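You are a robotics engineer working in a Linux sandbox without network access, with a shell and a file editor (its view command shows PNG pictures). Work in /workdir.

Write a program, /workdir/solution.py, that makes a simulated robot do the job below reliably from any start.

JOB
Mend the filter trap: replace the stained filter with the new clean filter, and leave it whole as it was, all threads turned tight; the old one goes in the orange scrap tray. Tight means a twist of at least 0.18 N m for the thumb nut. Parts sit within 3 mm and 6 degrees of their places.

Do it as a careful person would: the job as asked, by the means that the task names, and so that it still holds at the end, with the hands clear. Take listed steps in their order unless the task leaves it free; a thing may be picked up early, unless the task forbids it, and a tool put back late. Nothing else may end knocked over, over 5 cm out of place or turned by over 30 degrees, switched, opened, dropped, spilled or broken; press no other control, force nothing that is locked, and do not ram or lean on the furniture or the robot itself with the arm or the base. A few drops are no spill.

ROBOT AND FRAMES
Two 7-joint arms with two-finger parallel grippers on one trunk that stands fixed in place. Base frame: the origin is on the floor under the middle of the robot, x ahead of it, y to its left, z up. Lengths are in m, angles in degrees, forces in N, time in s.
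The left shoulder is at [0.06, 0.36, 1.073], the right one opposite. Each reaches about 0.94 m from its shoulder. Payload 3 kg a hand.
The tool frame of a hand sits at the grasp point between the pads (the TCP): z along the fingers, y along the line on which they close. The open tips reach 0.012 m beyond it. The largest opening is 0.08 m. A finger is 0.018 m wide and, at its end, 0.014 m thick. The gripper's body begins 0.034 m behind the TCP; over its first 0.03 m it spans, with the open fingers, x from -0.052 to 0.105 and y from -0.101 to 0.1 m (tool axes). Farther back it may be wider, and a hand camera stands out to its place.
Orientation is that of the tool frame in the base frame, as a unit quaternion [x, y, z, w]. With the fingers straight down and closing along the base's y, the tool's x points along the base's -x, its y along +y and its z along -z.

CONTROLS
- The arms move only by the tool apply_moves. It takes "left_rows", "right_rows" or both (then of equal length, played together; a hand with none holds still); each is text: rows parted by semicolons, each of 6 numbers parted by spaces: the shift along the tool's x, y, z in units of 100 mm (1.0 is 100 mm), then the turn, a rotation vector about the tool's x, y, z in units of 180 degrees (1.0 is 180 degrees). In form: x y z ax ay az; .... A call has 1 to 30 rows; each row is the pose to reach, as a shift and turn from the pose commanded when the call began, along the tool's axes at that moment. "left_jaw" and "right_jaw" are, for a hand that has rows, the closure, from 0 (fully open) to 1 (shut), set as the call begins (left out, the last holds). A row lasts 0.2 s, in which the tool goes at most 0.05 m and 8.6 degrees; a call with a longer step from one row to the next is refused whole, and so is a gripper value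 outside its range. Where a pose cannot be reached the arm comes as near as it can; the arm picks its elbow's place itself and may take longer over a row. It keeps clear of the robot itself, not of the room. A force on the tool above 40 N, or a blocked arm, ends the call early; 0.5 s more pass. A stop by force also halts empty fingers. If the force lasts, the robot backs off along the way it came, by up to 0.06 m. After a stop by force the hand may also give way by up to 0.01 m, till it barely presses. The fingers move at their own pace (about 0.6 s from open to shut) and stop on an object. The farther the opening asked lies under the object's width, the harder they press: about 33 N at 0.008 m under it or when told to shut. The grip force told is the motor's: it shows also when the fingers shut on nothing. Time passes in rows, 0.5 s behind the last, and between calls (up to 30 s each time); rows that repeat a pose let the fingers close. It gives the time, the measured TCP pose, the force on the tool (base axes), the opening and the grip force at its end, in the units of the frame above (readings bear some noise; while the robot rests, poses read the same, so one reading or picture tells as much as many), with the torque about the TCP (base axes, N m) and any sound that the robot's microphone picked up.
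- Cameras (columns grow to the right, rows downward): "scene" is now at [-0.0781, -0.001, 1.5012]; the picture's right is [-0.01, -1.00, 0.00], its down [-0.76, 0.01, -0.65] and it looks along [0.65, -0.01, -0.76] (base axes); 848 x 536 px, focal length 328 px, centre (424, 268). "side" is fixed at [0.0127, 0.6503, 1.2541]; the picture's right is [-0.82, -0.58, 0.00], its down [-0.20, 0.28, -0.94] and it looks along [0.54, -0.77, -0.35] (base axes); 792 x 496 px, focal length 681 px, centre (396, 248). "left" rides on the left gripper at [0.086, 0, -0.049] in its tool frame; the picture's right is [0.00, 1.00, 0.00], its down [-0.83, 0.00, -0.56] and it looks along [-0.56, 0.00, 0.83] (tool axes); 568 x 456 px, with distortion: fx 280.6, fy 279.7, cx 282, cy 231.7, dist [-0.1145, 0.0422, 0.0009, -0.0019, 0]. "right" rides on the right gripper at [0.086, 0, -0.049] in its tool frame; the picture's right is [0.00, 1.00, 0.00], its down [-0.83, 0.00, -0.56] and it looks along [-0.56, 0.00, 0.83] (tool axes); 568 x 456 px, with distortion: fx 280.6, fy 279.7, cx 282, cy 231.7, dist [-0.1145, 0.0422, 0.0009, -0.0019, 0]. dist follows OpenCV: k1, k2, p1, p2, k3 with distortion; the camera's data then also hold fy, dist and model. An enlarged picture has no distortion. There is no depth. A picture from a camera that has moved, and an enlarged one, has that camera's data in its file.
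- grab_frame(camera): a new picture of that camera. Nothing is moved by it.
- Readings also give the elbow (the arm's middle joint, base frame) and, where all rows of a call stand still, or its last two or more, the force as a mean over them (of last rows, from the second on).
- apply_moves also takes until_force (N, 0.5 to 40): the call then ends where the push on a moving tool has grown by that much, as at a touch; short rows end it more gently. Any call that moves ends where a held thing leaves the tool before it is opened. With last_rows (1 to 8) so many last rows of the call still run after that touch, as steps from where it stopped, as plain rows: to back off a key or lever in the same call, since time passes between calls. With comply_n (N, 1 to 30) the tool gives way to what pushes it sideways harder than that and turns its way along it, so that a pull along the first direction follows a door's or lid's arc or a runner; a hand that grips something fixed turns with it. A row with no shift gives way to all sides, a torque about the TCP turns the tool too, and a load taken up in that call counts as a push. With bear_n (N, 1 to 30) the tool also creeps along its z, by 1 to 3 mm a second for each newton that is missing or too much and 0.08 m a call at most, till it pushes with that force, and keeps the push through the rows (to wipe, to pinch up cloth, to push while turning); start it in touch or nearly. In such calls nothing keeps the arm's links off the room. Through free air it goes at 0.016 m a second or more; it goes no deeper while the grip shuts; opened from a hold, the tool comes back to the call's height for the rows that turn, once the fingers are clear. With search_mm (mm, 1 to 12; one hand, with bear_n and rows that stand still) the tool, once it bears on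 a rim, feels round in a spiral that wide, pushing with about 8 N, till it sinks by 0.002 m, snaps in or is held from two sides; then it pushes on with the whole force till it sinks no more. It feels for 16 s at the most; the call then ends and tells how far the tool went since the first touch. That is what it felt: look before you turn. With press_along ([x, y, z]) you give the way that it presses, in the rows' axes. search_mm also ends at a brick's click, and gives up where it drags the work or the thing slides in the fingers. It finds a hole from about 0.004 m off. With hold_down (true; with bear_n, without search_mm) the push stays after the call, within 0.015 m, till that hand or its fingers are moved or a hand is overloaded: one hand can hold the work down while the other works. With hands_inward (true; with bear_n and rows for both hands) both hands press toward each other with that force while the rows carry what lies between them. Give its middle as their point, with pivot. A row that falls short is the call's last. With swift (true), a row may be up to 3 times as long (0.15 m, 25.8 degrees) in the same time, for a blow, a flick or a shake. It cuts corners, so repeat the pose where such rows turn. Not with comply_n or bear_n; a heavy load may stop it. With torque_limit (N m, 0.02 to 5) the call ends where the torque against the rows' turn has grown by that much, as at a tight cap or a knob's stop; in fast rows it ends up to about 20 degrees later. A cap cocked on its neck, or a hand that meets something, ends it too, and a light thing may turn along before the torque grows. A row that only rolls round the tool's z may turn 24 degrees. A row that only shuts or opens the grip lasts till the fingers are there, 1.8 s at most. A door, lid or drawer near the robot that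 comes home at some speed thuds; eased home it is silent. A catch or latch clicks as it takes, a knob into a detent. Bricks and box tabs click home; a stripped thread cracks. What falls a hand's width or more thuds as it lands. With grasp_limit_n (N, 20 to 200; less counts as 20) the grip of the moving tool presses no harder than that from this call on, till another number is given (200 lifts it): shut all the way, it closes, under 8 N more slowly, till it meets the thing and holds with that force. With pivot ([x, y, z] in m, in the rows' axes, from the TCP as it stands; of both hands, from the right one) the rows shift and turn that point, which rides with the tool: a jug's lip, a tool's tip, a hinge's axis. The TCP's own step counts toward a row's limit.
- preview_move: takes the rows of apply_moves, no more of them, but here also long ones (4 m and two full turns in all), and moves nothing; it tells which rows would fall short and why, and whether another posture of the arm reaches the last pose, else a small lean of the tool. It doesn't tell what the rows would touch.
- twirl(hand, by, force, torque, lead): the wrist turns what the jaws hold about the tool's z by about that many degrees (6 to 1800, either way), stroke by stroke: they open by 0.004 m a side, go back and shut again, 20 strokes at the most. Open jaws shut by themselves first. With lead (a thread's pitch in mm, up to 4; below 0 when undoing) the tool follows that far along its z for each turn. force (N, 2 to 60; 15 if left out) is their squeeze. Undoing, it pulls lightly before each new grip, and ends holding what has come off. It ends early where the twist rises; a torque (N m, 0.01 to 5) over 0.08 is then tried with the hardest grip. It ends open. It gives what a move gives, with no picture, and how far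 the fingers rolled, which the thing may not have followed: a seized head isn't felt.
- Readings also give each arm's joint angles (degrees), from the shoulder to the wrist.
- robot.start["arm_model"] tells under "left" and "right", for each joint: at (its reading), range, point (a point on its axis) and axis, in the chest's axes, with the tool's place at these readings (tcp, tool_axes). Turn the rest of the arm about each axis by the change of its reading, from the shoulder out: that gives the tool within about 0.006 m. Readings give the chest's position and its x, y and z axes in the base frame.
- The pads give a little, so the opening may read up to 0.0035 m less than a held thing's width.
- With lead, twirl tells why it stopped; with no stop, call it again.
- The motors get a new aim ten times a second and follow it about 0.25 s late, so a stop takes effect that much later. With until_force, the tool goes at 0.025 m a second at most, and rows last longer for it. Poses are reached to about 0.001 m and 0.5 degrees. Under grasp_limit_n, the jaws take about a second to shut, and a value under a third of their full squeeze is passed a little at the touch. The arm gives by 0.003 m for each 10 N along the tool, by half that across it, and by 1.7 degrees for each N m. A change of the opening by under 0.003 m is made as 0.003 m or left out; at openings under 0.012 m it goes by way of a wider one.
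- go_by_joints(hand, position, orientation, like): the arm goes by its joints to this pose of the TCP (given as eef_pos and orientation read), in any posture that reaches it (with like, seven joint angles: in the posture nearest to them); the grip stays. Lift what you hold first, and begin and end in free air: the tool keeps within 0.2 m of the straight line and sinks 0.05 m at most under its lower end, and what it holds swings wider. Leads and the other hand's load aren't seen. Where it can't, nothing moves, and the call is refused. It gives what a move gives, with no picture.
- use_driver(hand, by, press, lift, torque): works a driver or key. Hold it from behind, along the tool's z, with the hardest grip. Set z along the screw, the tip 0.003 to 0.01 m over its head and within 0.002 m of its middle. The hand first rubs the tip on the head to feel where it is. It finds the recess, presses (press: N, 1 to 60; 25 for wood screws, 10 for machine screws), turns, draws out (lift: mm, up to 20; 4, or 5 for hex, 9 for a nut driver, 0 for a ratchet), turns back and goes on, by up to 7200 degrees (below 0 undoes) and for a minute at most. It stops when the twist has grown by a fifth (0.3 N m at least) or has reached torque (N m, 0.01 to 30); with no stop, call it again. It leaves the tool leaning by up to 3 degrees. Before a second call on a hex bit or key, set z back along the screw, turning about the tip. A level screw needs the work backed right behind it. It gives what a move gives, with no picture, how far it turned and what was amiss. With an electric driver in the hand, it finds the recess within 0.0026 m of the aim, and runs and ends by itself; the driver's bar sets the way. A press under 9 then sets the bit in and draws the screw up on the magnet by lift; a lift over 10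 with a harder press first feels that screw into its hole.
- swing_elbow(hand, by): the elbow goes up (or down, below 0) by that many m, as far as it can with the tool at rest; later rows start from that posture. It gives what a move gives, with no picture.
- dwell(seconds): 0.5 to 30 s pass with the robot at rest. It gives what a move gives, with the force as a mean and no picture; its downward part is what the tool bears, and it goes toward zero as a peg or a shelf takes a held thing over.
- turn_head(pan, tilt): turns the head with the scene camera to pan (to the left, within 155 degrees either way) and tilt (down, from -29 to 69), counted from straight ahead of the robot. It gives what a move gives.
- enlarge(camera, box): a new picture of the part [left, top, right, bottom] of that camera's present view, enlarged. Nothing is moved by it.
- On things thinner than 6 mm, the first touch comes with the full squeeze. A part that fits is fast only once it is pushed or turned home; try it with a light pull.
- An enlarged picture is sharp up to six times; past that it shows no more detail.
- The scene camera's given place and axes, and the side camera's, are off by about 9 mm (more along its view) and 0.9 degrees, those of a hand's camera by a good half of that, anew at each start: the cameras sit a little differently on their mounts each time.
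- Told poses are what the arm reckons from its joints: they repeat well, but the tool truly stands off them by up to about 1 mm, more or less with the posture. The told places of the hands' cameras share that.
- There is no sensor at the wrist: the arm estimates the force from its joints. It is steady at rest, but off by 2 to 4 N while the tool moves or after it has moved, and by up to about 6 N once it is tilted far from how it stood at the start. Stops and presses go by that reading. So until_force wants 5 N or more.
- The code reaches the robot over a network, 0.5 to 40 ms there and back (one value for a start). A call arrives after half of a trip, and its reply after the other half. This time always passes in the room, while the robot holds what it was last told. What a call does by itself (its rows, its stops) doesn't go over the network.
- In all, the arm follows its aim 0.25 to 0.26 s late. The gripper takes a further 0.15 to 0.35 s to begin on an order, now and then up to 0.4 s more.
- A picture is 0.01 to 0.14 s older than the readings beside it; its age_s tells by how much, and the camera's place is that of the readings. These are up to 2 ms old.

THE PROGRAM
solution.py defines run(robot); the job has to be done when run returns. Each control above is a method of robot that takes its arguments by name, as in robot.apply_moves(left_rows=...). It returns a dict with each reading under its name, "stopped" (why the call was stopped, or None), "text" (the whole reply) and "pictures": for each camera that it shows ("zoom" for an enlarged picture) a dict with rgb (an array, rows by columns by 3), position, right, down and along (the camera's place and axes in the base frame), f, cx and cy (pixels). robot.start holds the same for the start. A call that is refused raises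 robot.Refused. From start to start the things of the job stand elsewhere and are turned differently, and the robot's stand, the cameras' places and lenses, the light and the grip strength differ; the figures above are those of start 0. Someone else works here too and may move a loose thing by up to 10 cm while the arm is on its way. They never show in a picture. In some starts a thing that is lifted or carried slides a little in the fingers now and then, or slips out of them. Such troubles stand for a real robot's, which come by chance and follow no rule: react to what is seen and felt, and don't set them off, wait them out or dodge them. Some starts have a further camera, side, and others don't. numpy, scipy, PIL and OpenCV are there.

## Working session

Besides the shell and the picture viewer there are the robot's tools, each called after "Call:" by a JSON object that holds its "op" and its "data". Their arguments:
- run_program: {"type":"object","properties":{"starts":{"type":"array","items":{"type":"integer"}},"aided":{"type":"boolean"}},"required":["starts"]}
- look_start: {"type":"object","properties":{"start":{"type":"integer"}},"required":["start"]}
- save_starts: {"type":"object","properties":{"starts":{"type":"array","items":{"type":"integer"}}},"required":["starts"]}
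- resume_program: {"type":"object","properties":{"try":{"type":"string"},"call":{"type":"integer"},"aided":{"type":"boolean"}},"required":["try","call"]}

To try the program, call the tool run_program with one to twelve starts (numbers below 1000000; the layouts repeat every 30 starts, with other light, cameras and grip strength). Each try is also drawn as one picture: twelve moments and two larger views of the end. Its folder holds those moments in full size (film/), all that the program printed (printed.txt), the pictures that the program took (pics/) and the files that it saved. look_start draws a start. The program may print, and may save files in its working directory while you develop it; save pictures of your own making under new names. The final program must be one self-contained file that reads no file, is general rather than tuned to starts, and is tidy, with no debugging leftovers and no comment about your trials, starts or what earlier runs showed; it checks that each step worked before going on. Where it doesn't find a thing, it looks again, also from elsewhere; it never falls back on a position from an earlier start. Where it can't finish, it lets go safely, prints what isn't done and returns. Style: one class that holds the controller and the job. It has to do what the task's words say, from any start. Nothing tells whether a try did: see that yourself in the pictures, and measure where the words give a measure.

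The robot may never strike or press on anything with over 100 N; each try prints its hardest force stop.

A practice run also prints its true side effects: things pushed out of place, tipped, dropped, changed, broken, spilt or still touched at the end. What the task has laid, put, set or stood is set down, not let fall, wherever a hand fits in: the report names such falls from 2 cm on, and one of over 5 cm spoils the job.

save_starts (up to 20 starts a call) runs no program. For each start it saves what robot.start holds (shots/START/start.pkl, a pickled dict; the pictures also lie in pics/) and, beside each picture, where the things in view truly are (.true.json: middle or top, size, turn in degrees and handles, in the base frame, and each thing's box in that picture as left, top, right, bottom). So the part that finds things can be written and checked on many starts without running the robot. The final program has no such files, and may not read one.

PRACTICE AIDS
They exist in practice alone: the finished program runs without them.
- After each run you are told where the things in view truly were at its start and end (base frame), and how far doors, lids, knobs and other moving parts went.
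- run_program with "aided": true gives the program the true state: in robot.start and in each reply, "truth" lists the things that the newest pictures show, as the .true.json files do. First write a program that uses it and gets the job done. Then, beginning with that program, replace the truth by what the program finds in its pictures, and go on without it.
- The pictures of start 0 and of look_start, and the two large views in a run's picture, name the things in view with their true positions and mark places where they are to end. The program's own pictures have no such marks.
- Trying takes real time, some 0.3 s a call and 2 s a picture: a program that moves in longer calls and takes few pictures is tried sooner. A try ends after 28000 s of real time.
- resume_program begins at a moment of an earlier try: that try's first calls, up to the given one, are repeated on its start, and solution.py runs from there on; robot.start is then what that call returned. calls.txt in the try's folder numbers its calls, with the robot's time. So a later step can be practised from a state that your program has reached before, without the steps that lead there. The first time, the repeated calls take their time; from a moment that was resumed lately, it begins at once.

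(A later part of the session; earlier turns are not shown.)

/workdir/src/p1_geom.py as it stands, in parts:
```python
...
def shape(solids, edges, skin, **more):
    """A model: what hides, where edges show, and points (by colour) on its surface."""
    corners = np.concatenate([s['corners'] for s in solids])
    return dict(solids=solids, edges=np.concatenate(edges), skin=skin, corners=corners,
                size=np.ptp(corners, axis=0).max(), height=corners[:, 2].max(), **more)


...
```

```bash
cd /workdir && sed -n 420,900p src/p3_job.py; cat src/p4_debug.py
```

```text
            able = [h for h in HANDS if self.distance(h, source) < EASY_REACH]
            self.use(min(able, key=lambda h: max(self.distance(h, source), self.distance(h, goal)))
                     if able else min(HANDS, key=lambda h: self.distance(h, source)))
            onward = self.distance(self.hand, goal) if self.serves(goal) else 0
            grasp = self.easiest(self.grasps(name, onward), name)
            if grasp is None:
                raise RuntimeError('the %s is out of reach' % name)
            self.travel(self.drawn_in(grasp @ shift(z=-0.055)), 0.08)
            seen = self.inspect(name, source)
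            if seen is None:
                self.hunt(name)
                continue
            self.where[name] = seen
            if apart(seen, source) > 0.01 or abs(slant(seen) - slant(source)) > 8:
                continue
            options = [(pose, cost + norm(unscrew(inv(grasp) @ pose)[3:])) for pose, cost in self.grasps(name, onward)]
            grasp = self.easiest(options, name)
            if grasp is not None and self.take(name, grasp):
                return
        raise RuntimeError('the %s could not be picked up' % name)

    def take(self, name, grasp):
        """Go round a part, grip it and lift it. Tells whether it came along."""
        self.travel(self.drawn_in(grasp @ shift(z=-0.045)), self.gape(name))
        if self.feel(grasp, 9) > 0.003:
            self.snags += [(*carry(self.tool(), [0, side * (self.opening / 2 + 0.007), 0])[:2], 0.002,
                            self.tool()[2, 3] - 0.012) for side in (-1, 1)]
        elif self.shut(name):
            self.load, self.grip = name, inv(self.tool()) @ self.where.pop(name)
            self.snags = []
            if self.draw_out():
                self.check_grip()
                return True
            self.where[name] = self.tool() @ self.grip
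        self.open(self.gape(name))
        self.move(self.drawn_in(self.aim[self.hand] @ shift(z=-0.05)), step=0.015)
        return False

    def draw_out(self):
        """Lift the load gently off what it sits on. Tells whether it came free."""
        return self.feel(self.drawn_in(raised(self.aim[self.hand], 0.025)), 15) < 0.004

    def serves(self, goal):
        """Whether the working hand should go to a goal, rather than hand its load over."""
        return self.distance(self.hand, goal) < max(EASY_REACH, min(self.distance(h, goal) for h in HANDS) + 0.001)

    # ------------------------------------------------------------ putting down

    def holds_for(self, target, yaws=None, cost=0.0):
        """Ways to hold the load at a target: (tool pose, cost). It may tip a little, for reach."""
        if yaws is None:
            yaws = (0, 180) if self.load == 'lid' else range(0, 360, 10)
        angle = np.radians(self.bearing(target))
        outward = np.array([np.sin(angle), -np.cos(angle), 0])
        tips = (0,) if self.distance(self.hand, target) < EASY_REACH - 0.03 else (0, 1, 2, 3.5)
        return [(shift(*target[:3, 3]) @ turn(*tip * outward) @ shift(*-target[:3, 3]) @ target @ turn(z=yaw)
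                 @ inv(self.grip), cost + 0.25 * tip ** 2) for yaw in yaws for tip in tips]

    def bring_over(self, options, height):
        """Hold the load a height over its place, as its grip is seen to be. Gives the tool's goal."""
        goal = self.easiest(options, self.load)
        if goal is None:
            raise InterruptedError('the %s cannot be held at its place' % self.load)
        target = goal @ self.grip
        self.travel(self.drawn_in(raised(goal, height + 0.012)))
        self.check_grip()
        goal = target @ inv(self.grip)
        self.move(raised(goal, height), step=0.01)
        return goal

    def release(self):
        """Let go of the load where it stands, and see how it lies. Gives its pose, or None."""
        name, pose = self.load, self.tool() @ self.grip
        self.where[name] = pose
        self.open(self.gape(name))
        self.move(self.drawn_in(self.aim[self.hand] @ shift(z=-0.055)), step=0.015)
        seen = self.inspect(name, pose)
        if seen is not None:
            self.where[name] = seen
        return seen

    def free_places(self, hands):
        """Places on the bare bench for the load, within easy reach of some hands: (pose, cost)."""
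        model = SHAPES[self.load]
        places = GRID[::4, ::4].reshape(-1, 2)
        places = places[(lookup(self.bare, places) > 0.025) & (norm(places - self.trap[:2, 3], axis=1) < 0.55)]
        others = np.array([(*carry(pose, [x, y, 0])[:2], radius) for name, pose in self.where.items()
                           for x, y, radius in SHAPES[name].get('room', [(0, 0, 0.07)])] + [s[:3] for s in self.snags])
        cost = norm(places - self.trap[:2, 3], axis=1)
        for hand in hands:
            reach = norm(places - self.shoulder[hand][:2], axis=1)
            across = SIDE[hand] * (self.shoulder[hand][1] - places[:, 1])
            cost += 30 * np.maximum(reach - 0.76, 0) + 10 * np.maximum(0.36 - reach, 0) + np.maximum(across - 0.4, 0)
        found = []
        for yaw in (range(0, 180, 30) if self.load == 'lid' else (0,)):
            gap = np.inf
            for x, y, radius in model['room']:
                at = places + carry(turn(z=yaw), [x, y, 0])[:2]
                beside = (norm(at[:, None] - others[:, :2], axis=2) - others[:, 2]).min(1)
                gap = np.minimum(gap, np.minimum(lookup(self.bare, at), beside + 0.01) - radius)
            total = cost + 0.3 * np.square(np.maximum(1 - gap / 0.022, 0))
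            found += [(shift(*places[i], self.bench) @ turn(z=yaw), total[i]) for i in np.argsort(total)[:20]]
        return sorted(found, key=lambda place: place[1])[:20]

    def looks_bare(self, target):
        """Whether the hand's camera sees bare bench at a target."""
        model = SHAPES[self.load]
        view = self.look(target[:3, 3], model['size'])
        points = carry(target, np.concatenate([level(ring(r * share, 12, x), 0) for x, _, r in model['room']
                                               for share in (0.3, 0.6, 0.9)]))
        points = points[~hidden(view, points, *view['fingers'])
                        & ~hidden(view, points, self.tool() @ self.grip, model['solids'])]
        return len(points) < 5 or sample(colour_mask(view, 'green'), pixels(view, points)[None]).mean() > 0.7

    def put_on_bench(self, hands=()):
        for attempt in range(5):
            yaws = None if self.load == 'lid' else range(0, 360, 30)
            goal = self.easiest([option for place, cost in self.free_places({self.hand, *hands})
                                 for option in self.holds_for(place, yaws, 3 * cost)], self.load)
            if goal is None:
                break
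            target = goal @ self.grip
            self.travel(self.drawn_in(raised(goal, self.bench + CRUISE - goal[2, 3])))
            if attempt > 2 or self.looks_bare(target):
                goal = self.bring_over([(goal, 0)], 0.035)
                if 0 < self.feel(raised(goal, -0.007)) < 0.012:
                    return self.release()
                self.rise(self.bench + CRUISE)
            self.snags.append((*target[:2, 3], 0.03, self.bench + 0.03))
        raise RuntimeError('there is no free place for the %s' % self.load)

    def see_tray(self):
        """Look at the tray from above; where it has gone, find it again."""
        self.overlook(self.where['tray'], CRUISE + 0.03)
        pose = self.scan(self.look(), 'tray', self.where['tray'], 0.25)
        if pose is not None:
            self.where['tray'] = pose
        return pose is not None

    def put_in_tray(self):
        tray, depth = self.where['tray'], SHAPES['tray']['floor']
        options = [option for x in np.linspace(-0.021, 0.021, 5) for y in np.linspace(-0.018, 0.018, 5)
                   for option in self.holds_for(shift(*carry(tray, [x, y, 0])[:2], self.bench + depth),
                                                range(0, 360, 15), 20 * np.hypot(x, y))]
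        goal = self.bring_over(options, 0.035)
        if self.feel(raised(goal, -0.007)) > 0.016:
            self.rise(self.bench + CRUISE)
            return False
        self.release()
        return True

    def put_in_trap(self):
        """Lower the load into its seat, feeling round where it catches. Tells whether it went home."""
        name = self.load
        for _ in range(3):
            goal = self.bring_over(self.holds_for(self.seat(name)), SHAPES[name]['entry'] + 0.005)
            self.feel(raised(goal, -0.004))
            if self.tool()[2, 3] > goal[2, 3] + 0.0025:
                self.play([self.aim[self.hand]], bear_n=8, search_mm=2.5)
                self.feel(raised(self.aim[self.hand], goal[2, 3] - 0.004 - self.aim[self.hand][2, 3]))
            if self.tool()[2, 3] < goal[2, 3] + 0.0025:
                self.release()
                return True
            self.draw_out()
        return False

    def sits(self, name, within=0.0025):
        seat, pose = self.seat(name), self.where[name]
        return apart(pose, seat) < within and abs(pose[2, 3] - seat[2, 3]) < 0.003 and slant(pose) < 5

    # ------------------------------------------------------------ the nuts

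    def over_stud(self, name, yaw_from_middle):
        """The tool pose that grips a nut on its stud, leaning no more than the reach demands."""
        at = shift(*carry(self.where.get(name, self.seat(name)), [0, 0, SHAPES[name]['grip']]))
        angle = np.radians(self.bearing(at))
        for tip in np.arange(0, 6, 0.5):
            pose = (at @ turn(tip * np.sin(angle), -tip * np.cos(angle))
                    @ turn(z=self.wrist_middle(at) + yaw_from_middle) @ DOWN)
            if self.stretch(pose) < ARM_STRETCH:
                return pose
        raise RuntimeError('the %s is out of reach' % name)

    def go_round_nut(self, name, yaw_from_middle):
        """Bring the open fingers round a nut that is on its stud."""
        self.use(min(HANDS, key=lambda h: self.distance(h, self.seat(name))))
        self.travel(self.over_stud(name, yaw_from_middle) @ shift(z=-0.05), self.gape(name))
        seen = self.inspect(name, self.where[name])
        if seen is None or apart(seen, self.seat(name)) > 0.003:
            self.hunt(name)
            return False
        self.where[name] = raised(self.seat(name), max(0, seen[2, 3] - self.seat(name)[2, 3]))
        if self.feel(self.over_stud(name, yaw_from_middle), 9) > 0.003:
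            raise InterruptedError('the fingers do not get round the %s' % name)
        return True

    def comes_up(self):
        """Pull lightly on the gripped nut. Tells whether it follows the hand."""
        start, low = self.aim[self.hand], self.tool()[2, 3]
        self.play([start @ shift(z=-0.0045)] * 2)
        free = self.tool()[2, 3] - low > 0.003
        if not free:
            self.play([start])
        return free

    def unscrew_nut(self, name):
        """Turn a nut off its stud and lift it. Tells whether it was on the stud."""
        if not self.go_round_nut(name, -STROKE / 2):
            return False
        for _ in range(16):
            self.roll(-STROKE, -PITCH * STROKE / 360, 0, grasp_limit_n=200)
            if not self.holds(name):
                raise InterruptedError('the %s is not between the fingers' % name)
            if self.comes_up():
                del self.where[name]
                self.load, self.grip = name, DOWN @ shift(z=-SHAPES[name]['grip'])
                if self.draw_out():
                    self.check_grip()
                    return True
                self.where[name] = self.tool() @ self.grip
                raise InterruptedError('the %s is still caught' % name)
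            self.open(self.gape(name))
            self.roll(self.wrist_middle(self.tool()) * -1 + self.yaw(self.aim[self.hand]) + STROKE / 2)
        raise InterruptedError('the %s does not come off' % name)

    def start_nut(self):
        """Set the held nut on its stud and turn it till the thread holds. Tells whether it does."""
        name = self.load
        for _ in range(3):
            upright = self.over_stud(name, STROKE / 2) @ DOWN @ shift(z=-SHAPES[name]['grip'])
            upright = upright @ turn(z=heading(DOWN @ self.grip))
            goal = self.bring_over([(upright @ inv(self.grip), 0)], SHAPES[name]['entry'] + 0.005)
            self.feel(raised(goal, 0.001))
            start = self.aim[self.hand] @ self.grip
            self.play([start @ shift(z=-0.0005 - PITCH * a / 360) @ turn(z=-a) @ inv(self.grip)
                       for a in np.linspace(0, 240, 31)[1:]])
            if not self.comes_up():
                self.where[name] = raised(self.seat(name), (self.tool() @ self.grip - self.seat(name))[2, 3])
                self.open(self.gape(name))
                return True
            self.draw_out()
        return False

    def tighten_nut(self, name):
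        """Run a started nut down and tighten it; the open fingers are round it. Tells whether it is tight."""
        lowest = self.seat(name)[2, 3]
        for _ in range(14):
            self.roll(self.yaw(self.aim[self.hand]) - self.wrist_middle(self.tool()) - STROKE / 2)
            self.move(self.over_stud(name, STROKE / 2))
            if not self.shut(name):
                return False
            sink = min(PITCH * STROKE / 360, max(0, self.where[name][2, 3] - lowest))
            stopped = self.roll(STROKE, sink, torque_limit=TWIST)
            self.where[name] = raised(self.where[name], -sink)
            self.open(self.gape(name))
            if (stopped or not sink) and self.twist_holds():
                self.move(self.aim[self.hand] @ shift(z=-0.05), step=0.015)
                seen = self.inspect(name, self.seat(name))
                return seen is not None and seen[2, 3] < lowest + 0.002
        return False

    def twist_holds(self):
        """Try the nut with the hardest grip. Tells whether it stands the twist."""
        reply = self.call('twirl', hand=self.hand, by=180, force=30, torque=TWIST, lead=1000 * PITCH)
        self.aim[self.hand] = self.tool()
        self.open(self.gape(NUTS[0]))
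        return 'torque asked for' in str(reply['stopped']) + reply['text']

    # ------------------------------------------------------------ the steps

    def on_trap(self, name):
        return apart(self.where[name], self.trap) < 0.075 and self.where[name][2, 3] > self.bench + 0.003

    def set_aside(self, name):
        if not (name in NUTS and self.on_trap(name) and self.unscrew_nut(name)):
            self.pick(name, self.where[name])
        return self.put_on_bench() is not None

    def fetch(self, name, goal):
        """Get a part into the hand that serves a goal, by way of the bench if need be."""
        for _ in range(3):
            self.pick(name, goal)
            if self.serves(goal):
                return
            self.put_on_bench(HANDS)
        raise RuntimeError('the %s cannot be handed over' % name)

    def scrap(self, name):
        tray = self.where['tray']
        self.fetch(name, tray)
        if not (self.see_tray() and self.serves(self.where['tray']) and self.put_in_tray()):
            self.put_on_bench(HANDS)
            self.hunt('tray')
            return False
        x, y, z = carry(inv(self.where['tray']), self.where[name][:3, 3])
        return abs(x) < 0.035 and abs(y) < 0.035 and z < 0.015

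    def fit(self, name):
        self.fetch(name, self.seat(name))
        if not self.put_in_trap():
            self.put_on_bench()
            return False
        return self.sits(name)

    def screw_on(self, name):
        if not (self.on_trap(name) and self.go_round_nut(name, STROKE / 2)):
            self.fetch(name, self.seat(name))
            if not self.start_nut():
                self.put_on_bench()
                return False
        return self.tighten_nut(name)

    def recover(self):
        """After a mishap: set down what is still held, and find what has fallen."""
        name = self.load
        if name and self.holds(name):
            self.put_on_bench()
            return
        if name:
            self.where[name] = self.tool() @ self.grip
            self.load = None
        self.open(max(self.opening, 0.036))
        self.rise(self.bench + CRUISE)
        if name:
            self.call('dwell', seconds=1.5)
            self.hunt(name)

    def carry_out(self, step, name):
        """Do a step till it is seen to have worked."""
        troubled = False
        for _ in range(8):
            try:
                if troubled:
                    self.recover()
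                troubled = False
                if step(name):
                    return
            except InterruptedError as trouble:
                print('Trouble: %s.' % trouble)
                troubled = True
        raise RuntimeError('it did not work after several tries')

    def withdraw(self):
        """Set down whatever is held, and take the hands clear."""
        for action in (lambda: self.load and self.holds(self.load) and self.put_on_bench(),
                       lambda: self.traps and self.open(max(self.opening, 0.036)), self.rest_both):
            try:
                action()
            except (InterruptedError, RuntimeError, self.robot.Refused) as trouble:
                print('While withdrawing: %s.' % trouble)

    def mend(self):
        steps = [(self.set_aside, name, 'take off the ') for name in NUTS + ('lid', 'collar')]
        steps += [(self.scrap, 'stained filter', 'scrap the ')]
        steps += [(self.fit, name, 'put in the ') for name in ('clean filter', 'collar', 'lid')]
        steps += [(self.screw_on, name, 'tighten the ') for name in NUTS]
        try:
            self.survey()
            while steps:
                self.carry_out(*steps[0][:2])
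                steps.pop(0)
            print('The trap is mended.')
        except (InterruptedError, RuntimeError, self.robot.Refused) as reason:
            print('Stopped: %s.' % reason)
            print('Not done: %s.' % '; '.join(words + name for _, name, words in steps))
        self.withdraw()


def run(robot):
    TrapMender(robot).mend()


# ================================================================ development only
import os, pickle, time, traceback, sys
np.set_printoptions(precision=1, suppress=True, linewidth=200)
TRUE = {'first nut': 'thumb nut', 'second nut': 'thumb nut', 'lid': 'trap lid', 'collar': 'red collar',
        'clean filter': 'clean filter', 'stained filter': 'stained filter', 'tray': 'scrap tray'}
_LOG = []
def log(*a):
    with open('log.txt', 'a') as f: f.write(' '.join(str(x) for x in a) + '\n')
_search = search
_state = dict(n=0, fits=[], view=None, me=None)
def search(view, model, *a, **k):
    f = _search(view, model, *a, **k); _state['fits'].append((view, model, f)); return f
def _flush():
    v = _state['view']
    if v is None: return
    im = np.clip(v['rgb'], 0, 255).astype(np.uint8)[..., ::-1].copy()
    fits = sorted([x for x in _state['fits'] if x[0] is v], key=lambda x: -x[2]['score'])[:3]
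    for _, m, f in fits:
        w = outline(v, m, f['pose'])[1]
        for u in w: im[int(round(u[1])), int(round(u[0]))] = (0, 255, 0) if f['score'] > FOUND else (0, 0, 255)
        if len(w): cv2.putText(im, '%.2f' % f['score'], tuple(int(x) for x in np.clip(w.min(0), 30, 500)), 0, .5, (0, 255, 255), 1)
    cv2.putText(im, _state['tag'], (5, im.shape[0] - 6), 0, .5, (0, 255, 255), 1)
    os.makedirs('dbg', exist_ok=True)
    cv2.imwrite('dbg%03d.jpg' % _state['n'], im, [1, 88])
    _state['fits'] = []; _state['view'] = None
class Debug(TrapMender):
    truth = None; ncall = 0
    def call(self, control, **k):
        o = super().call(control, **k); self.ncall += 1
        if o.get('truth'): self.truth = o['truth']
        if control in ('apply_moves', 'twirl', 'dwell'):
            h = self.hand
            opts = {a: (round(b, 2) if isinstance(b, float) else b) for a, b in k.items() if 'rows' not in a}
            n = k.get(h + '_rows', '').count(';') + 1
            extra = [l for l in o['text'].split('\n') if not l.startswith(('left', 'right', 'chest', 'head', 't:', 'truth'))]
            log('   #%d t%.1f' % (self.ncall, o['t']), sys._getframe(2).f_code.co_name, h[0], n, opts, np.array(o[h + '_eef_pos']) * 1000, 'yaw%.0f' % self.yaw(self.tool()), 'F', o[h + '_ft_force'], 'Tz', o[h + '_wrist_torque'][2], 'op', o[h + '_opening'], o[h + '_finger_force'], (o['stopped'] or '')[:150], str(extra)[:400] if extra and not o['stopped'] or control == 'twirl' or 'search_mm' in k else '')
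        if control == 'enlarge': self.pic = o['pictures']['zoom']
        return o
    def look(self, *a, **k):
        _flush()
        v = super().look(*a, **k); _state['n'] += 1; _state['view'] = v
        _state['tag'] = '%d %s %s' % (_state['n'], sys._getframe(1).f_code.co_name, self.load or '')
        ok, jpg = cv2.imencode('.png', self.pic['rgb'])
        if os.environ.get('KEEP', '1') == '1':
            pickle.dump(dict(png=jpg, pic={k: x for k, x in self.pic.items() if k != 'rgb'}, pose=v['pose'], fingers=v['fingers'] and (self.tool(), self.opening), truth=self.truth, tag=_state['tag'], grip=self.grip, where=dict(self.where), trap=self.traps.get(self.hand)), open('view%03d.pkl' % _state['n'], 'wb'))
        log('  look', _state['tag'])
        return v
    def err(self, name, pose):
        if pose is None: return None
        c = carry(pose, [0, 0, SHAPES[name]['height'] / 2]); s = 'at %s slant %.1f yaw %.1f' % (c * 1000, slant(pose), heading(pose))
        sc = max([f['score'] for _, _, f in _state['fits']], default=0)
        T = [t for t in self.truth or [] if t['name'] == TRUE[name] and 'centre' in t]
        if T:
            t = min(T, key=lambda t: norm(c - t['centre'])); s += ' ERR %s tilt %s yaw %s' % ((c - t['centre']) * 1000, t['tilt'], t['yaw'])
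        return s + ' score %.2f' % sc
    def inspect(self, name, *a, **k):
        p = super().inspect(name, *a, **k); log('  INSPECT', name, self.err(name, p), '' if p is not None else [round(f['score'], 2) for _, _, f in _state['fits']]); return p
    def scan(self, view, name, *a, **k):
        p = super().scan(view, name, *a, **k); log('  SCAN', name, self.err(name, p)); return p
    def check_grip(self, *a, **k):
        r = super().check_grip(*a, **k); g = self.grip @ shift(z=SHAPES[self.load]['grip'])
        log('  GRIP', self.load, g[:3, 3] * 1000, 'axis', np.degrees(g[:2, 2]), self.err(self.load, self.tool() @ self.grip)); return r
    def measure_trap(self, *a):
        super().measure_trap(*a); log('TRAP', self.hand, self.trap[:3, 3] * 1000, 'yaw %.2f slant %.2f' % (heading(self.trap), slant(self.trap)), 'fix', unscrew(self.correction[self.hand]) * 1000)
    def carry_out(self, step, name):
        log('STEP', step.__name__, name, 'call', self.ncall, 't', self.reading['t']); 
        pickle.dump({k: v for k, v in self.__dict__.items() if k not in ('robot', 'reading', 'pic', 'truth')}, open('state%04d.pkl' % self.ncall, 'wb'))
        super().carry_out(step, name)
    def recover(self):
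        log('RECOVER', self.load, 'call', self.ncall); super().recover()
    def hunt(self, name):
        log('HUNT', name); super().hunt(name)
def run(robot):
    t0 = time.time(); me = Debug(robot)
    try: me.mend()
    except Exception: traceback.print_exc(file=sys.stdout)
    _flush()
    print('sim %.0f s, real %.0f s, calls %d' % (me.reading['t'], time.time() - t0, me.ncall))
```

```bash
cd /workdir && ls runs | tail -8; grep -E "^(STEP|TRAP|RECOVER|HUNT)|INSPECT|GRIP|SCAN|  look" runs/013_start0/log.txt | grep -v "^  look" | cut -c1-220; cat src/t4.py; nproc; free -g
```

```text
012_start0
012_start13
012_start2
012_start21
012_start28
012_start7
013_start0
013_start13
TRAP right [569.9  50.1 762.3] yaw 90.13 slant 0.11 fix [ 5.1  2.6  5.5  0.1 -1.7  4. ]
TRAP left [569.3  50.3 759.6] yaw 89.96 slant 0.09 fix [-4.2 -0.1  4.8 -2.9  0.1  7.8]
STEP set_aside first nut call 39 t 52.2
  INSPECT first nut at [568.5   0.4 825.5] slant 0.7 yaw 90.3 ERR [-1.5  0.4 -0.5] tilt 0 yaw -90.0 score 1.00 
  GRIP first nut [-0.6  0.9  1.1] axis [ 0.7 -0.2] at [568.7   1.8 861.1] slant 0.9 yaw 54.4 ERR [ 0.7  1.8 -0.9] tilt 0 yaw 167.0 score 0.85
  GRIP first nut [0.6 0.3 1. ] axis [ 0.5 -0.2] at [438.8 150.4 815.2] slant 0.3 yaw -30.0 ERR [ 0.8 -0.6 -0.8] tilt 1 yaw 83.0 score 0.89
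  INSPECT first nut at [438.7 150.6 767.4] slant 0.4 yaw -37.1 ERR [-0.3  0.6 -0.6] tilt 0 yaw 83.0 score 0.89 
STEP set_aside second nut call 98 t 161.2
  INSPECT second nut at [569.  100.3 825.5] slant 0.7 yaw 90.0 ERR [-1.   0.3 -0.5] tilt 0 yaw -90.0 score 0.98 
  GRIP second nut [-1.4  0.9  1.5] axis [0.9 0.1] at [568.8 101.7 861.2] slant 0.8 yaw 63.1 ERR [-0.2  1.7 -0.8] tilt 1 yaw 176.0 score 0.86
  GRIP second nut [-0.1  0.8  1.2] axis [0.7 0.3] at [458.8 -20.4 815.1] slant 0.1 yaw -0.0 ERR [ 0.8  0.6 -0.9] tilt 1 yaw 113.0 score 0.86
  INSPECT second nut at [458.6 -19.8 767.3] slant 0.4 yaw 23.0 ERR [-0.4  0.2 -0.7] tilt 0 yaw 113.0 score 0.92 
STEP set_aside lid call 157 t 266.8
  INSPECT lid at [569.6  50.2 824.3] slant 0.4 yaw 89.9 ERR [-0.4  0.2 -0.7] tilt 0 yaw -90.0 score 0.87 
  GRIP lid [ 0.5  0.5 -0.2] axis [-0.2 -0.3] at [569.   50.7 849.4] slant 0.2 yaw 89.9 ERR [-1.   0.7 -0.6] tilt 0 yaw -90.0 score 0.94
  GRIP lid [ 0.4  0.6 -0.1] axis [ 0.  -0.3] at [440.2 269.7 821.3] slant 0.5 yaw 90.0 ERR [-0.8  0.7 -0.7] tilt 1 yaw -90.0 score 0.97
  INSPECT lid at [440.  269.7 774.4] slant 0.5 yaw 90.1 ERR [-0.   0.7 -0.6] tilt 0 yaw -90.0 score 0.95 
STEP set_aside collar call 176 t 293.4
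  INSPECT collar at [569.4  49.9 802.1] slant 0.3 yaw 90.7 ERR [-0.6 -0.1 -0.9] tilt 0 yaw -90.0 score 0.70 
  GRIP collar [ 0.3  0.3 -1.1] axis [-0.6 -0.2] at [569.2  49.8 828.2] slant 0.4 yaw 90.6 ERR [-0.8 -0.2  0.2] tilt 0 yaw -90.0 score 0.76
  GRIP collar [ 0.1  0.5 -1.1] axis [-0.4  0. ] at [500.4 380.4 813.6] slant 0.1 yaw 120.0 ERR [-0.6  0.4 -0.4] tilt 0 yaw -61.0 score 0.75
  INSPECT collar at [500.5 380.3 766.2] slant 0.1 yaw 119.1 ERR [-0.5  0.3 -0.8] tilt 0 yaw -61.0 score 0.73 
STEP scrap stained filter call 196 t 324.1
  INSPECT stained filter at [569.7  50.1 798.2] slant 0.1 yaw 90.0 ERR [-0.3  0.1 -0.8] tilt 0 yaw -90.0 score 0.76 
  GRIP stained filter [-1.5  0.6  0. ] axis [-0.1 -0.2] at [570.8  49.7 823.3] slant 0.1 yaw 90.0 ERR [ 0.8 -0.3 -1.7] tilt 0 yaw -90.0 score 0.80
  SCAN tray at [ 487.5 -129.1  772.7] slant 0.6 yaw 80.6 ERR [-0.5  0.9 -1.3] tilt 0 yaw 81.0 score 0.93
  GRIP stained filter [-1.1  0.3 -0.2] axis [-0.1 -0.3] at [ 487.1 -129.1  819.6] slant 0.1 yaw 89.7 ERR [ 0.1 -0.1 -1.4] tilt 0 yaw -90.0 score 0.81
  INSPECT stained filter at [ 487.6 -129.5  770.9] slant 0.8 yaw 90.1 ERR [ 0.6 -0.5 -2.1] tilt 0 yaw -90.0 score 0.89 
STEP fit clean filter call 217 t 352.9
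  INSPECT clean filter at [470.1  57.6 768.2] slant 0.3 yaw -0.0 ERR [ 0.1  0.6 -0.8] tilt 0 yaw -167.0 score 0.82 
  GRIP clean filter [-1.5  0.2  0.6] axis [ 0.5 -0.3] at [471.3  57.5 792.7] slant 0.6 yaw -0.1 ERR [ 1.3 -0.5 -1.3] tilt 0 yaw -167.0 score 0.60
  GRIP clean filter [-1.2  0.2  0.6] axis [0.2 0.2] at [568.8  50.5 821.8] slant 0.8 yaw -19.8 ERR [ 0.8 -0.5 -1.2] tilt 1 yaw 173.0 score 0.78
  INSPECT clean filter at [569.5  50.5 797.6] slant 0.5 yaw -19.8 ERR [-0.5  0.5 -1.4] tilt 0 yaw 173.0 score 0.70 
STEP fit collar call 235 t 376.5
  INSPECT collar None [0.0]
HUNT collar
  SCAN collar at [545.3 464.  765.9] slant 0.4 yaw 0.5 ERR [ 0.3  1.  -1.1] tilt 0 yaw -64.0 score 0.76
  INSPECT collar at [545.2 463.9 766.2] slant 0.2 yaw 1.0 ERR [ 0.2  0.9 -0.8] tilt 0 yaw -64.0 score 0.75 
  GRIP collar [-0.3  0.7  0. ] axis [0.5 0.2] at [545.7 464.5 791.1] slant 0.6 yaw 1.0 ERR [ 0.7  0.5 -0.9] tilt 0 yaw -64.0 score 0.73
  GRIP collar [ 0.6  0.  -0.5] axis [-0.3  0.1] at [569.2  50.3 832. ] slant 1.0 yaw -49.9 ERR [-0.8  0.3  0. ] tilt 1 yaw -114.0 score 0.75
  INSPECT collar at [570.7  50.3 802.2] slant 0.2 yaw -50.7 ERR [-0.3  0.3 -0.8] tilt 0 yaw -114.0 score 0.67 
STEP fit lid call 259 t 409.2
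  INSPECT lid at [439.9 269.9 774.4] slant 0.5 yaw 90.1 ERR [-0.1  0.9 -0.6] tilt 0 yaw -90.0 score 0.95 
  GRIP lid [ 0.9  0.5 -0. ] axis [ 0.1 -0.4] at [439.4 270.8 799.3] slant 0.2 yaw 90.0 ERR [-0.6  0.8 -0.7] tilt 0 yaw -90.0 score 0.95
  GRIP lid [ 0.9  0.4 -0.2] axis [ 0.  -0.3] at [569.9  50.8 857.2] slant 0.2 yaw 90.0 ERR [-1.1 -0.2  0.2] tilt 0 yaw -90.0 score 0.96
  INSPECT lid at [570.2  50.6 824.3] slant 0.4 yaw 89.9 ERR [-0.8  0.6 -0.7] tilt 0 yaw -90.0 score 0.88 
STEP screw_on first nut call 278 t 434.2
  INSPECT first nut at [438.8 150.5 767. ] slant 0.5 yaw -37.1 ERR [-0.2  0.5 -1. ] tilt 0 yaw 83.0 score 0.93 
  GRIP first nut [-1.6  0.4  0.1] axis [ 0.7 -0.2] at [440.  150.1 791.8] slant 0.6 yaw -37.1 ERR [ 1.   0.1 -1.2] tilt 0 yaw 83.0 score 0.93
  GRIP first nut [-2.4  1.   0.3] axis [ 0.8 -0.1] at [569.2   1.4 849.6] slant 0.2 yaw 48.2 ERR [ 0.2  1.4 -1.4] tilt 1 yaw 168.0 score 0.88
  INSPECT first nut at [568.8  -0.1 825.4] slant 0.8 yaw 109.9 ERR [-1.2 -0.1 -0.6] tilt 0 yaw 140.0 score 0.97 
STEP screw_on second nut call 338 t 565.4
  INSPECT second nut at [458.3 -19.5 767.6] slant 0.5 yaw 53.2 ERR [-0.7  0.5 -0.4] tilt 0 yaw 113.0 score 0.91 
  GRIP second nut [-1.2  0.8  0.2] axis [0.6 0.2] at [459.1 -18.6 792.2] slant 0.5 yaw 53.2 ERR [ 0.1  1.4 -0.8] tilt 0 yaw 113.0 score 0.88
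  GRIP second nut [-1.5  0.9  0.1] axis [0.6 0.2] at [569.7 100.8 849.8] slant 0.1 yaw 85.8 ERR [-0.3  1.8 -0.2] tilt 1 yaw 145.0 score 0.85
  INSPECT second nut at [568.7 100.5 825.5] slant 0.8 yaw 123.4 ERR [-1.3  0.5 -0.5] tilt 0 yaw 94.0 score 0.98 
exec(open('p1_geom.py').read()+open('p2_vis.py').read())
import pickle,sys,time,json,glob
sys.path.insert(0,'..'); from mont import mont
np.set_printoptions(precision=2,suppress=True,linewidth=160)
def draw(view,fits):
    im=np.clip(view['rgb'],0,255).astype(np.uint8)[...,::-1].copy()
    for m,f in fits:
        _,w,_=outline(view,m,f['pose'])
        for u in w: im[int(round(u[1])),int(round(u[0]))]=(0,255,0) if f['score']>.5 else (0,0,255)
        if len(w): cv2.putText(im,'%.2f'%f['score'],tuple(int(x) for x in w.max(0)),0,.4,(0,255,255),1)
    return im
if __name__=='__main__':
  ims=[]
  for s in (0,2,7,13,21,28):
    d=pickle.load(open(f'../runs/012_start{s}/scenez.pkl','rb')); v=view_of(d['pic']); g={t['name']:t for t in d['truth']}
    A=[]
    for n,tn in(('trap','trap lid'),('clean filter','clean filter'),('tray','scrap tray')):
        t0=time.time(); F=spot(v,SHAPES[n],.76,np.array([.65,0]),.55)
        print(s,n,'%.2fs'%(time.time()-t0),np.array([f['score'] for f in F]),(F[0]['pose'][:2,3]-g[tn]['centre'][:2])*1000 if tn in g and F else None)
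        A+=[(SHAPES[n],f) for f in F[:2]]
    ims.append(draw(v,A))
  cv2.imwrite('../v/a.png',mont(ims,2))
2
               total        used        free      shared  buff/cache   available
Mem:               3           0           3           0           0           3
Swap:              0           0           0
```

```bash
cd /workdir && grep -E "look" runs/013_start0/log.txt | tr '\n' ';' | cut -c1-3000; echo; awk '/STEP screw_on first/,/STEP screw_on second/' runs/013_start0/log.txt | cut -c1-330
```

```text
  look 1 find_trap ;  look 2 measure_trap ;  look 3 measure_trap ;  look 4 measure_trap ;  look 5 measure_trap ;  look 6 measure_trap ;  look 7 measure_trap ;  look 8 measure_trap ;  look 9 measure_trap ;  look 10 measure_trap ;  look 11 measure_trap ;  look 12 measure_trap ;  look 13 measure_trap ;  look 14 measure_trap ;  look 15 measure_trap ;  look 16 measure_trap ;  look 17 measure_trap ;  look 18 inspect ;  look 19 check_grip first nut;  look 20 looks_bare first nut;  look 21 check_grip first nut;  look 22 inspect ;  look 23 inspect ;  look 24 check_grip second nut;  look 25 looks_bare second nut;  look 26 check_grip second nut;  look 27 inspect ;  look 28 inspect ;  look 29 check_grip lid;  look 30 looks_bare lid;  look 31 check_grip lid;  look 32 inspect ;  look 33 inspect ;  look 34 check_grip collar;  look 35 looks_bare collar;  look 36 check_grip collar;  look 37 inspect ;  look 38 inspect ;  look 39 check_grip stained filter;  look 40 see_tray stained filter;  look 41 check_grip stained filter;  look 42 inspect ;  look 43 inspect ;  look 44 check_grip clean filter;  look 45 check_grip clean filter;  look 46 inspect ;  look 47 inspect ;  look 48 hunt ;  look 49 inspect ;  look 50 check_grip collar;  look 51 check_grip collar;  look 52 inspect ;  look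 53 inspect ;  look 54 check_grip lid;  look 55 check_grip lid;  look 56 inspect ;  look 57 inspect ;  look 58 check_grip first nut;  look 59 check_grip first nut;  look 60 inspect ;  look 61 inspect ;  look 62 check_grip second nut;  look 63 check_grip second nut;  look 64 inspect ;

STEP screw_on first nut call 278 t 434.2
   #279 t436.2 move l 6 {'left_jaw': 0.0} [438.6 150.6 878.8] yaw-30 F [2.9, -0.9, 2.0] Tz -0.27 op 0.0798 0.0  
   #280 t437.7 move l 5 {'left_jaw': 0.0} [438.6 150.3 829.2] yaw-30 F [0.0, 0.2, 3.3] Tz -0.2 op 0.0798 0.1  
  look 57 inspect 
  INSPECT first nut at [438.8 150.5 767. ] slant 0.5 yaw -37.1 ERR [-0.2  0.5 -1. ] tilt 0 yaw 83.0 score 0.93 
   #282 t439.4 move l 2 {'left_jaw': 0.54} [439.1 150.3 818.6] yaw-30 F [1.0, 1.2, 2.9] Tz -0.03 op 0.0366 0.0  
   #283 t443.0 feel l 15 {'until_force': 9} [438.4 150.5 774.3] yaw-30 F [1.2, -0.2, 2.1] Tz -0.07 op 0.0366 0.0  
   #284 t444.1 shut l 1 {'grasp_limit_n': 200, 'left_jaw': 1.0} [438.3 150.5 774.3] yaw-30 F [1.0, -0.5, 2.0] Tz -0.14 op 0.0236 32.9  
   #285 t446.4 feel l 9 {'until_force': 15} [438.4 150.6 799. ] yaw-30 F [0.5, -0.5, -0.7] Tz -0.5 op 0.0236 32.9  
  look 58 check_grip first nut
  GRIP first nut [-1.6  0.4  0.1] axis [ 0.7 -0.2] at [440.  150.1 791.8] slant 0.6 yaw -37.1 ERR [ 1.   0.1 -1.2] tilt 0 yaw 83.0 score 0.93
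   #287 t448.2 move l 6 {} [439.2 151.  879.8] yaw-30 F [0.3, -1.9, -0.7] Tz -0.36 op 0.0236 32.2  
   #288 t451.4 move l 13 {} [569.   -1.4 879.3] yaw55 F [-0.6, 0.7, 1.0] Tz -0.29 op 0.0236 33.1  
   #289 t452.5 move l 3 {} [568.7  -1.1 856.9] yaw55 F [1.0, 0.8, 1.0] Tz -0.15 op 0.0236 32.9  
  look 59 check_grip first nut
  GRIP first nut [-2.4  1.   0.3] axis [ 0.8 -0.1] at [569.2   1.4 849.6] slant 0.2 yaw 48.2 ERR [ 0.2  1.4 -1.4] tilt 1 yaw 168.0 score 0.88
   #291 t453.7 move l 3 {} [568.8  -2.2 845.1] yaw55 F [-0.4, 0.4, 1.5] Tz -0.18 op 0.0236 33.3  
   #292 t455.2 feel l 4 {'until_force': 6} [568.7  -1.9 838.5] yaw55 F [1.7, 1.2, 1.4] Tz -0.01 op 0.0236 33.2 stopped in row 4 (left hand): the force on the tool changed by as much as was asked; the commanded pose now lies on the row's line, as far along as th 
   #293 t456.3 feel l 2 {'until_force': 6} [568.7  -1.9 838.5] yaw55 F [1.0, 1.1, 2.1] Tz -0.02 op 0.0236 32.9 stopped in row 2 (left hand): the force on the tool changed by as much as was asked; the commanded pose now lies on the row's line, as far along as th 
   #294 t462.8 start_nut l 30 {} [571.7  -0.5 838. ] yaw-185 F [1.7, -2.6, 2.0] Tz -0.23 op 0.0236 32.8  
   #295 t463.7 comes_up l 2 {} [571.7  -0.5 838. ] yaw-185 F [5.5, -6.6, -8.0] Tz -0.21 op 0.0236 32.8  
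   #296 t464.5 comes_up l 1 {} [571.7  -0.5 838. ] yaw-185 F [4.0, -5.3, -0.7] Tz -0.21 op 0.0236 33.1  
   #297 t466.8 open l 1 {'left_jaw': 0.54} [571.6  -0.5 838. ] yaw-185 F [0.5, 0.9, 0.6] Tz -0.21 op 0.0366 0.0  
   #298 t469.7 roll l 11 {} [572.2   0.5 837.2] yaw55 F [-1.0, -0.8, 1.6] Tz -0.23 op 0.0366 0.0  
   #299 t470.6 move l 2 {} [569.    0.2 837.3] yaw55 F [1.0, -1.0, 0.7] Tz -0.22 op 0.0366 0.1  
   #300 t471.7 shut l 1 {'grasp_limit_n': 200, 'left_jaw': 1.0} [570.1  -0.3 837.4] yaw55 F [3.2, -1.6, 0.9] Tz -0.17 op 0.0251 32.9  
   #301 t474.7 roll l 12 {'torque_limit': 0.28} [569.8  -0.2 837.1] yaw-215 F [1.9, -2.0, 0.3] Tz -0.18 op 0.0251 32.8  
   #302 t475.8 open l 1 {'left_jaw': 0.54} [569.8  -0.2 837.1] yaw-215 F [0.4, 0.5, 0.3] Tz -0.15 op 0.0371 0.1  
   #303 t478.7 roll l 12 {} [570.    0.8 837.1] yaw55 F [1.7, -0.2, 1.2] Tz -0.28 op 0.0371 0.0  
   #304 t479.6 move l 2 {} [569.5   0.7 836.7] yaw55 F [1.4, -0.5, 0.6] Tz -0.38 op 0.0371 0.1  
   #305 t480.8 shut l 1 {'grasp_limit_n': 200, 'left_jaw': 1.0} [570.1   0.  836.7] yaw55 F [2.6, -2.0, 0.3] Tz -0.34 op 0.025 33.3  
   #306 t485.3 roll l 12 {'torque_limit': 0.28} [569.5   0.  836.2] yaw-215 F [0.4, -0.5, 1.8] Tz -0.28 op 0.025 33.4  
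   #307 t486.4 open l 1 {'left_jaw': 0.54} [569.5  -0.1 836.2] yaw-215 F [0.1, -0.2, 1.7] Tz -0.32 op 0.037 0.1  
   #308 t489.4 roll l 12 {} [569.8   0.3 836.5] yaw55 F [1.0, 0.1, 1.0] Tz -0.2 op 0.037 0.1  
   #309 t490.3 move l 2 {} [569.6   0.2 836.4] yaw55 F [0.5, 1.2, 1.6] Tz -0.21 op 0.037 0.1  
   #310 t491.4 shut l 1 {'grasp_limit_n': 200, 'left_jaw': 1.0} [569.9  -0.1 836.6] yaw55 F [1.6, 0.0, 1.8] Tz -0.27 op 0.025 32.6  
   #311 t495.2 roll l 12 {'torque_limit': 0.28} [569.6  -0.2 835.7] yaw-215 F [1.3, -2.5, 1.4] Tz -0.42 op 0.0247 33.5  
   #312 t496.1 open l 1 {'left_jaw': 0.54} [569.6  -0.2 835.7] yaw-215 F [-0.2, -0.1, 1.4] Tz -0.41 op 0.0367 0.1  
   #313 t499.2 roll l 12 {} [569.8  -0.1 835.5] yaw55 F [0.9, 0.4, 0.3] Tz -0.27 op 0.0367 0.1  
   #314 t500.2 move l 2 {} [569.9  -0.1 835.7] yaw55 F [0.9, 0.5, 0.3] Tz -0.25 op 0.0367 0.1  
   #315 t501.1 shut l 1 {'grasp_limit_n': 200, 'left_jaw': 1.0} [570.1  -0.2 835.7] yaw55 F [1.5, 0.3, 0.2] Tz -0.29 op 0.0247 32.9  
   #316 t504.3 roll l 12 {'torque_limit': 0.28} [570.3  -0.5 835.3] yaw-173 F [0.8, 0.6, 2.1] Tz -0.43 op 0.0236 32.6 stopped in row 12 (left hand): the torque grew by the amount asked; the commanded pose is now the measured one 
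   #317 t505.2 open l 1 {'left_jaw': 0.54} [570.3  -0.5 835.3] yaw-173 F [0.3, -1.1, 2.0] Tz -0.4 op 0.0366 0.0  
   #318 t521.1 tighten_nut l 1 {'hand': 'left', 'by': 180, 'force': 30, 'torque': 0.28, 'lead': 1.0} [569.3   0.3 834.5] yaw-233 F [-0.1, 0.0, 1.6] Tz -0.2 op 0.0371 0.1  ['fingers rolled: 180.0', 'strokes: 2']
   #319 t521.9 open l 1 {'left_jaw': 0.54} [569.3   0.3 834.5] yaw-233 F [0.0, 0.0, 1.6] Tz -0.21 op 0.0371 0.0  
   #320 t525.1 roll l 13 {} [569.4   0.2 834.5] yaw55 F [-0.6, 0.6, 2.0] Tz -0.12 op 0.0371 0.0  
   #321 t526.1 move l 2 {} [569.5   0.3 834.6] yaw55 F [-0.6, 0.7, 2.0] Tz -0.1 op 0.0371 0.1  
   #322 t527.2 shut l 1 {'grasp_limit_n': 200, 'left_jaw': 1.0} [570.2   0.3 834.7] yaw55 F [2.3, 0.9, 0.6] Tz -0.15 op 0.0236 32.9  
   #323 t530.1 roll l 12 {'torque_limit': 0.28} [569.2   0.2 834.1] yaw-216 F [-2.1, 0.3, 1.3] Tz -0.23 op 0.0236 32.8  
   #324 t531.1 open l 1 {'left_jaw': 0.54} [569.2   0.1 834.1] yaw-215 F [0.7, -0.3, 0.6] Tz -0.21 op 0.0366 0.0  
   #325 t534.1 roll l 12 {} [569.9   0.1 834.7] yaw55 F [-0.1, -0.2, 1.1] Tz -0.31 op 0.0366 0.1  
   #326 t535.1 move l 2 {} [570.    0.4 834.7] yaw55 F [0.1, -0.5, 0.9] Tz -0.29 op 0.0366 0.1  
   #327 t536.2 shut l 1 {'grasp_limit_n': 200, 'left_jaw': 1.0} [570.2   0.2 833.7] yaw55 F [-0.8, -1.2, 1.7] Tz -0.27 op 0.0236 32.9  
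   #328 t540.7 roll l 12 {'torque_limit': 0.28} [569.2   0.2 833.1] yaw-215 F [0.7, -1.2, 1.0] Tz -0.13 op 0.0236 32.7  
   #329 t541.9 open l 1 {'left_jaw': 0.54} [569.2   0.1 833.1] yaw-215 F [1.7, -0.6, 1.1] Tz -0.11 op 0.0366 0.1  
   #330 t544.8 roll l 12 {} [569.9   0.5 833.4] yaw55 F [-0.3, 0.1, 2.0] Tz -0.26 op 0.0366 0.0  
   #331 t545.7 move l 2 {} [569.5   0.2 833.4] yaw55 F [0.1, 1.0, 1.7] Tz -0.21 op 0.0366 0.1  
   #332 t546.9 shut l 1 {'grasp_limit_n': 200, 'left_jaw': 1.0} [570.   -0.1 833.2] yaw55 F [1.7, -0.7, 1.2] Tz -0.25 op 0.0236 33.0  
   #333 t549.9 roll l 12 {'torque_limit': 0.28} [569.5  -0.6 832.8] yaw-149 F [2.3, -0.5, 2.2] Tz -0.31 op 0.0236 32.6 stopped in row 10 (left hand): the torque grew by the amount asked; the commanded pose is now the measured one 
   #334 t551.0 open l 1 {'left_jaw': 0.54} [569.2  -0.6 832.8] yaw-149 F [0.3, 0.7, 2.1] Tz -0.24 op 0.0366 0.1  
   #335 t563.1 tighten_nut l 1 {'hand': 'left', 'by': 180, 'force': 30, 'torque': 0.28, 'lead': 1.0} [569.1  -0.7 832.7] yaw-153 F [1.5, 0.6, 1.4] Tz -0.14 op 0.0376 0.1 the twist at the wrist rose to the torque asked for ['fingers rolled: 2.0', 'strokes: 2', 'stopped: the twist at the wrist rose to the torque asked for']
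   #336 t563.9 open l 1 {'left_jaw': 0.54} [569.1  -0.7 832.8] yaw-153 F [1.5, 0.6, 1.4] Tz -0.13 op 0.0376 0.0  
   #337 t565.4 move l 5 {} [569.3  -0.3 882.5] yaw-153 F [1.0, -0.4, 0.4] Tz -0.31 op 0.0376 0.0  
  look 60 inspect 
  INSPECT first nut at [568.8  -0.1 825.4] slant 0.8 yaw 109.9 ERR [-1.2 -0.1 -0.6] tilt 0 yaw 140.0 score 0.97 
STEP screw_on second nut call 338 t 565.4
```

```bash
cd /workdir && python - <<'E'
import cv2,numpy as np
ims=[cv2.imread(f'runs/013_start0/dbg{n:03d}.jpg') for n in (18,19,59,57)]
print([i.shape for i in ims])
h=min(i.shape[0] for i in ims);w=min(i.shape[1] for i in ims)
ims=[i[:h,:w] for i in ims]
cv2.imwrite('v/a.png',np.vstack([np.hstack(ims[:2]),np.hstack(ims[2:])]))
E
```

```text
[(453, 568, 3), (453, 568, 3), (453, 568, 3), (453, 568, 3)]
```

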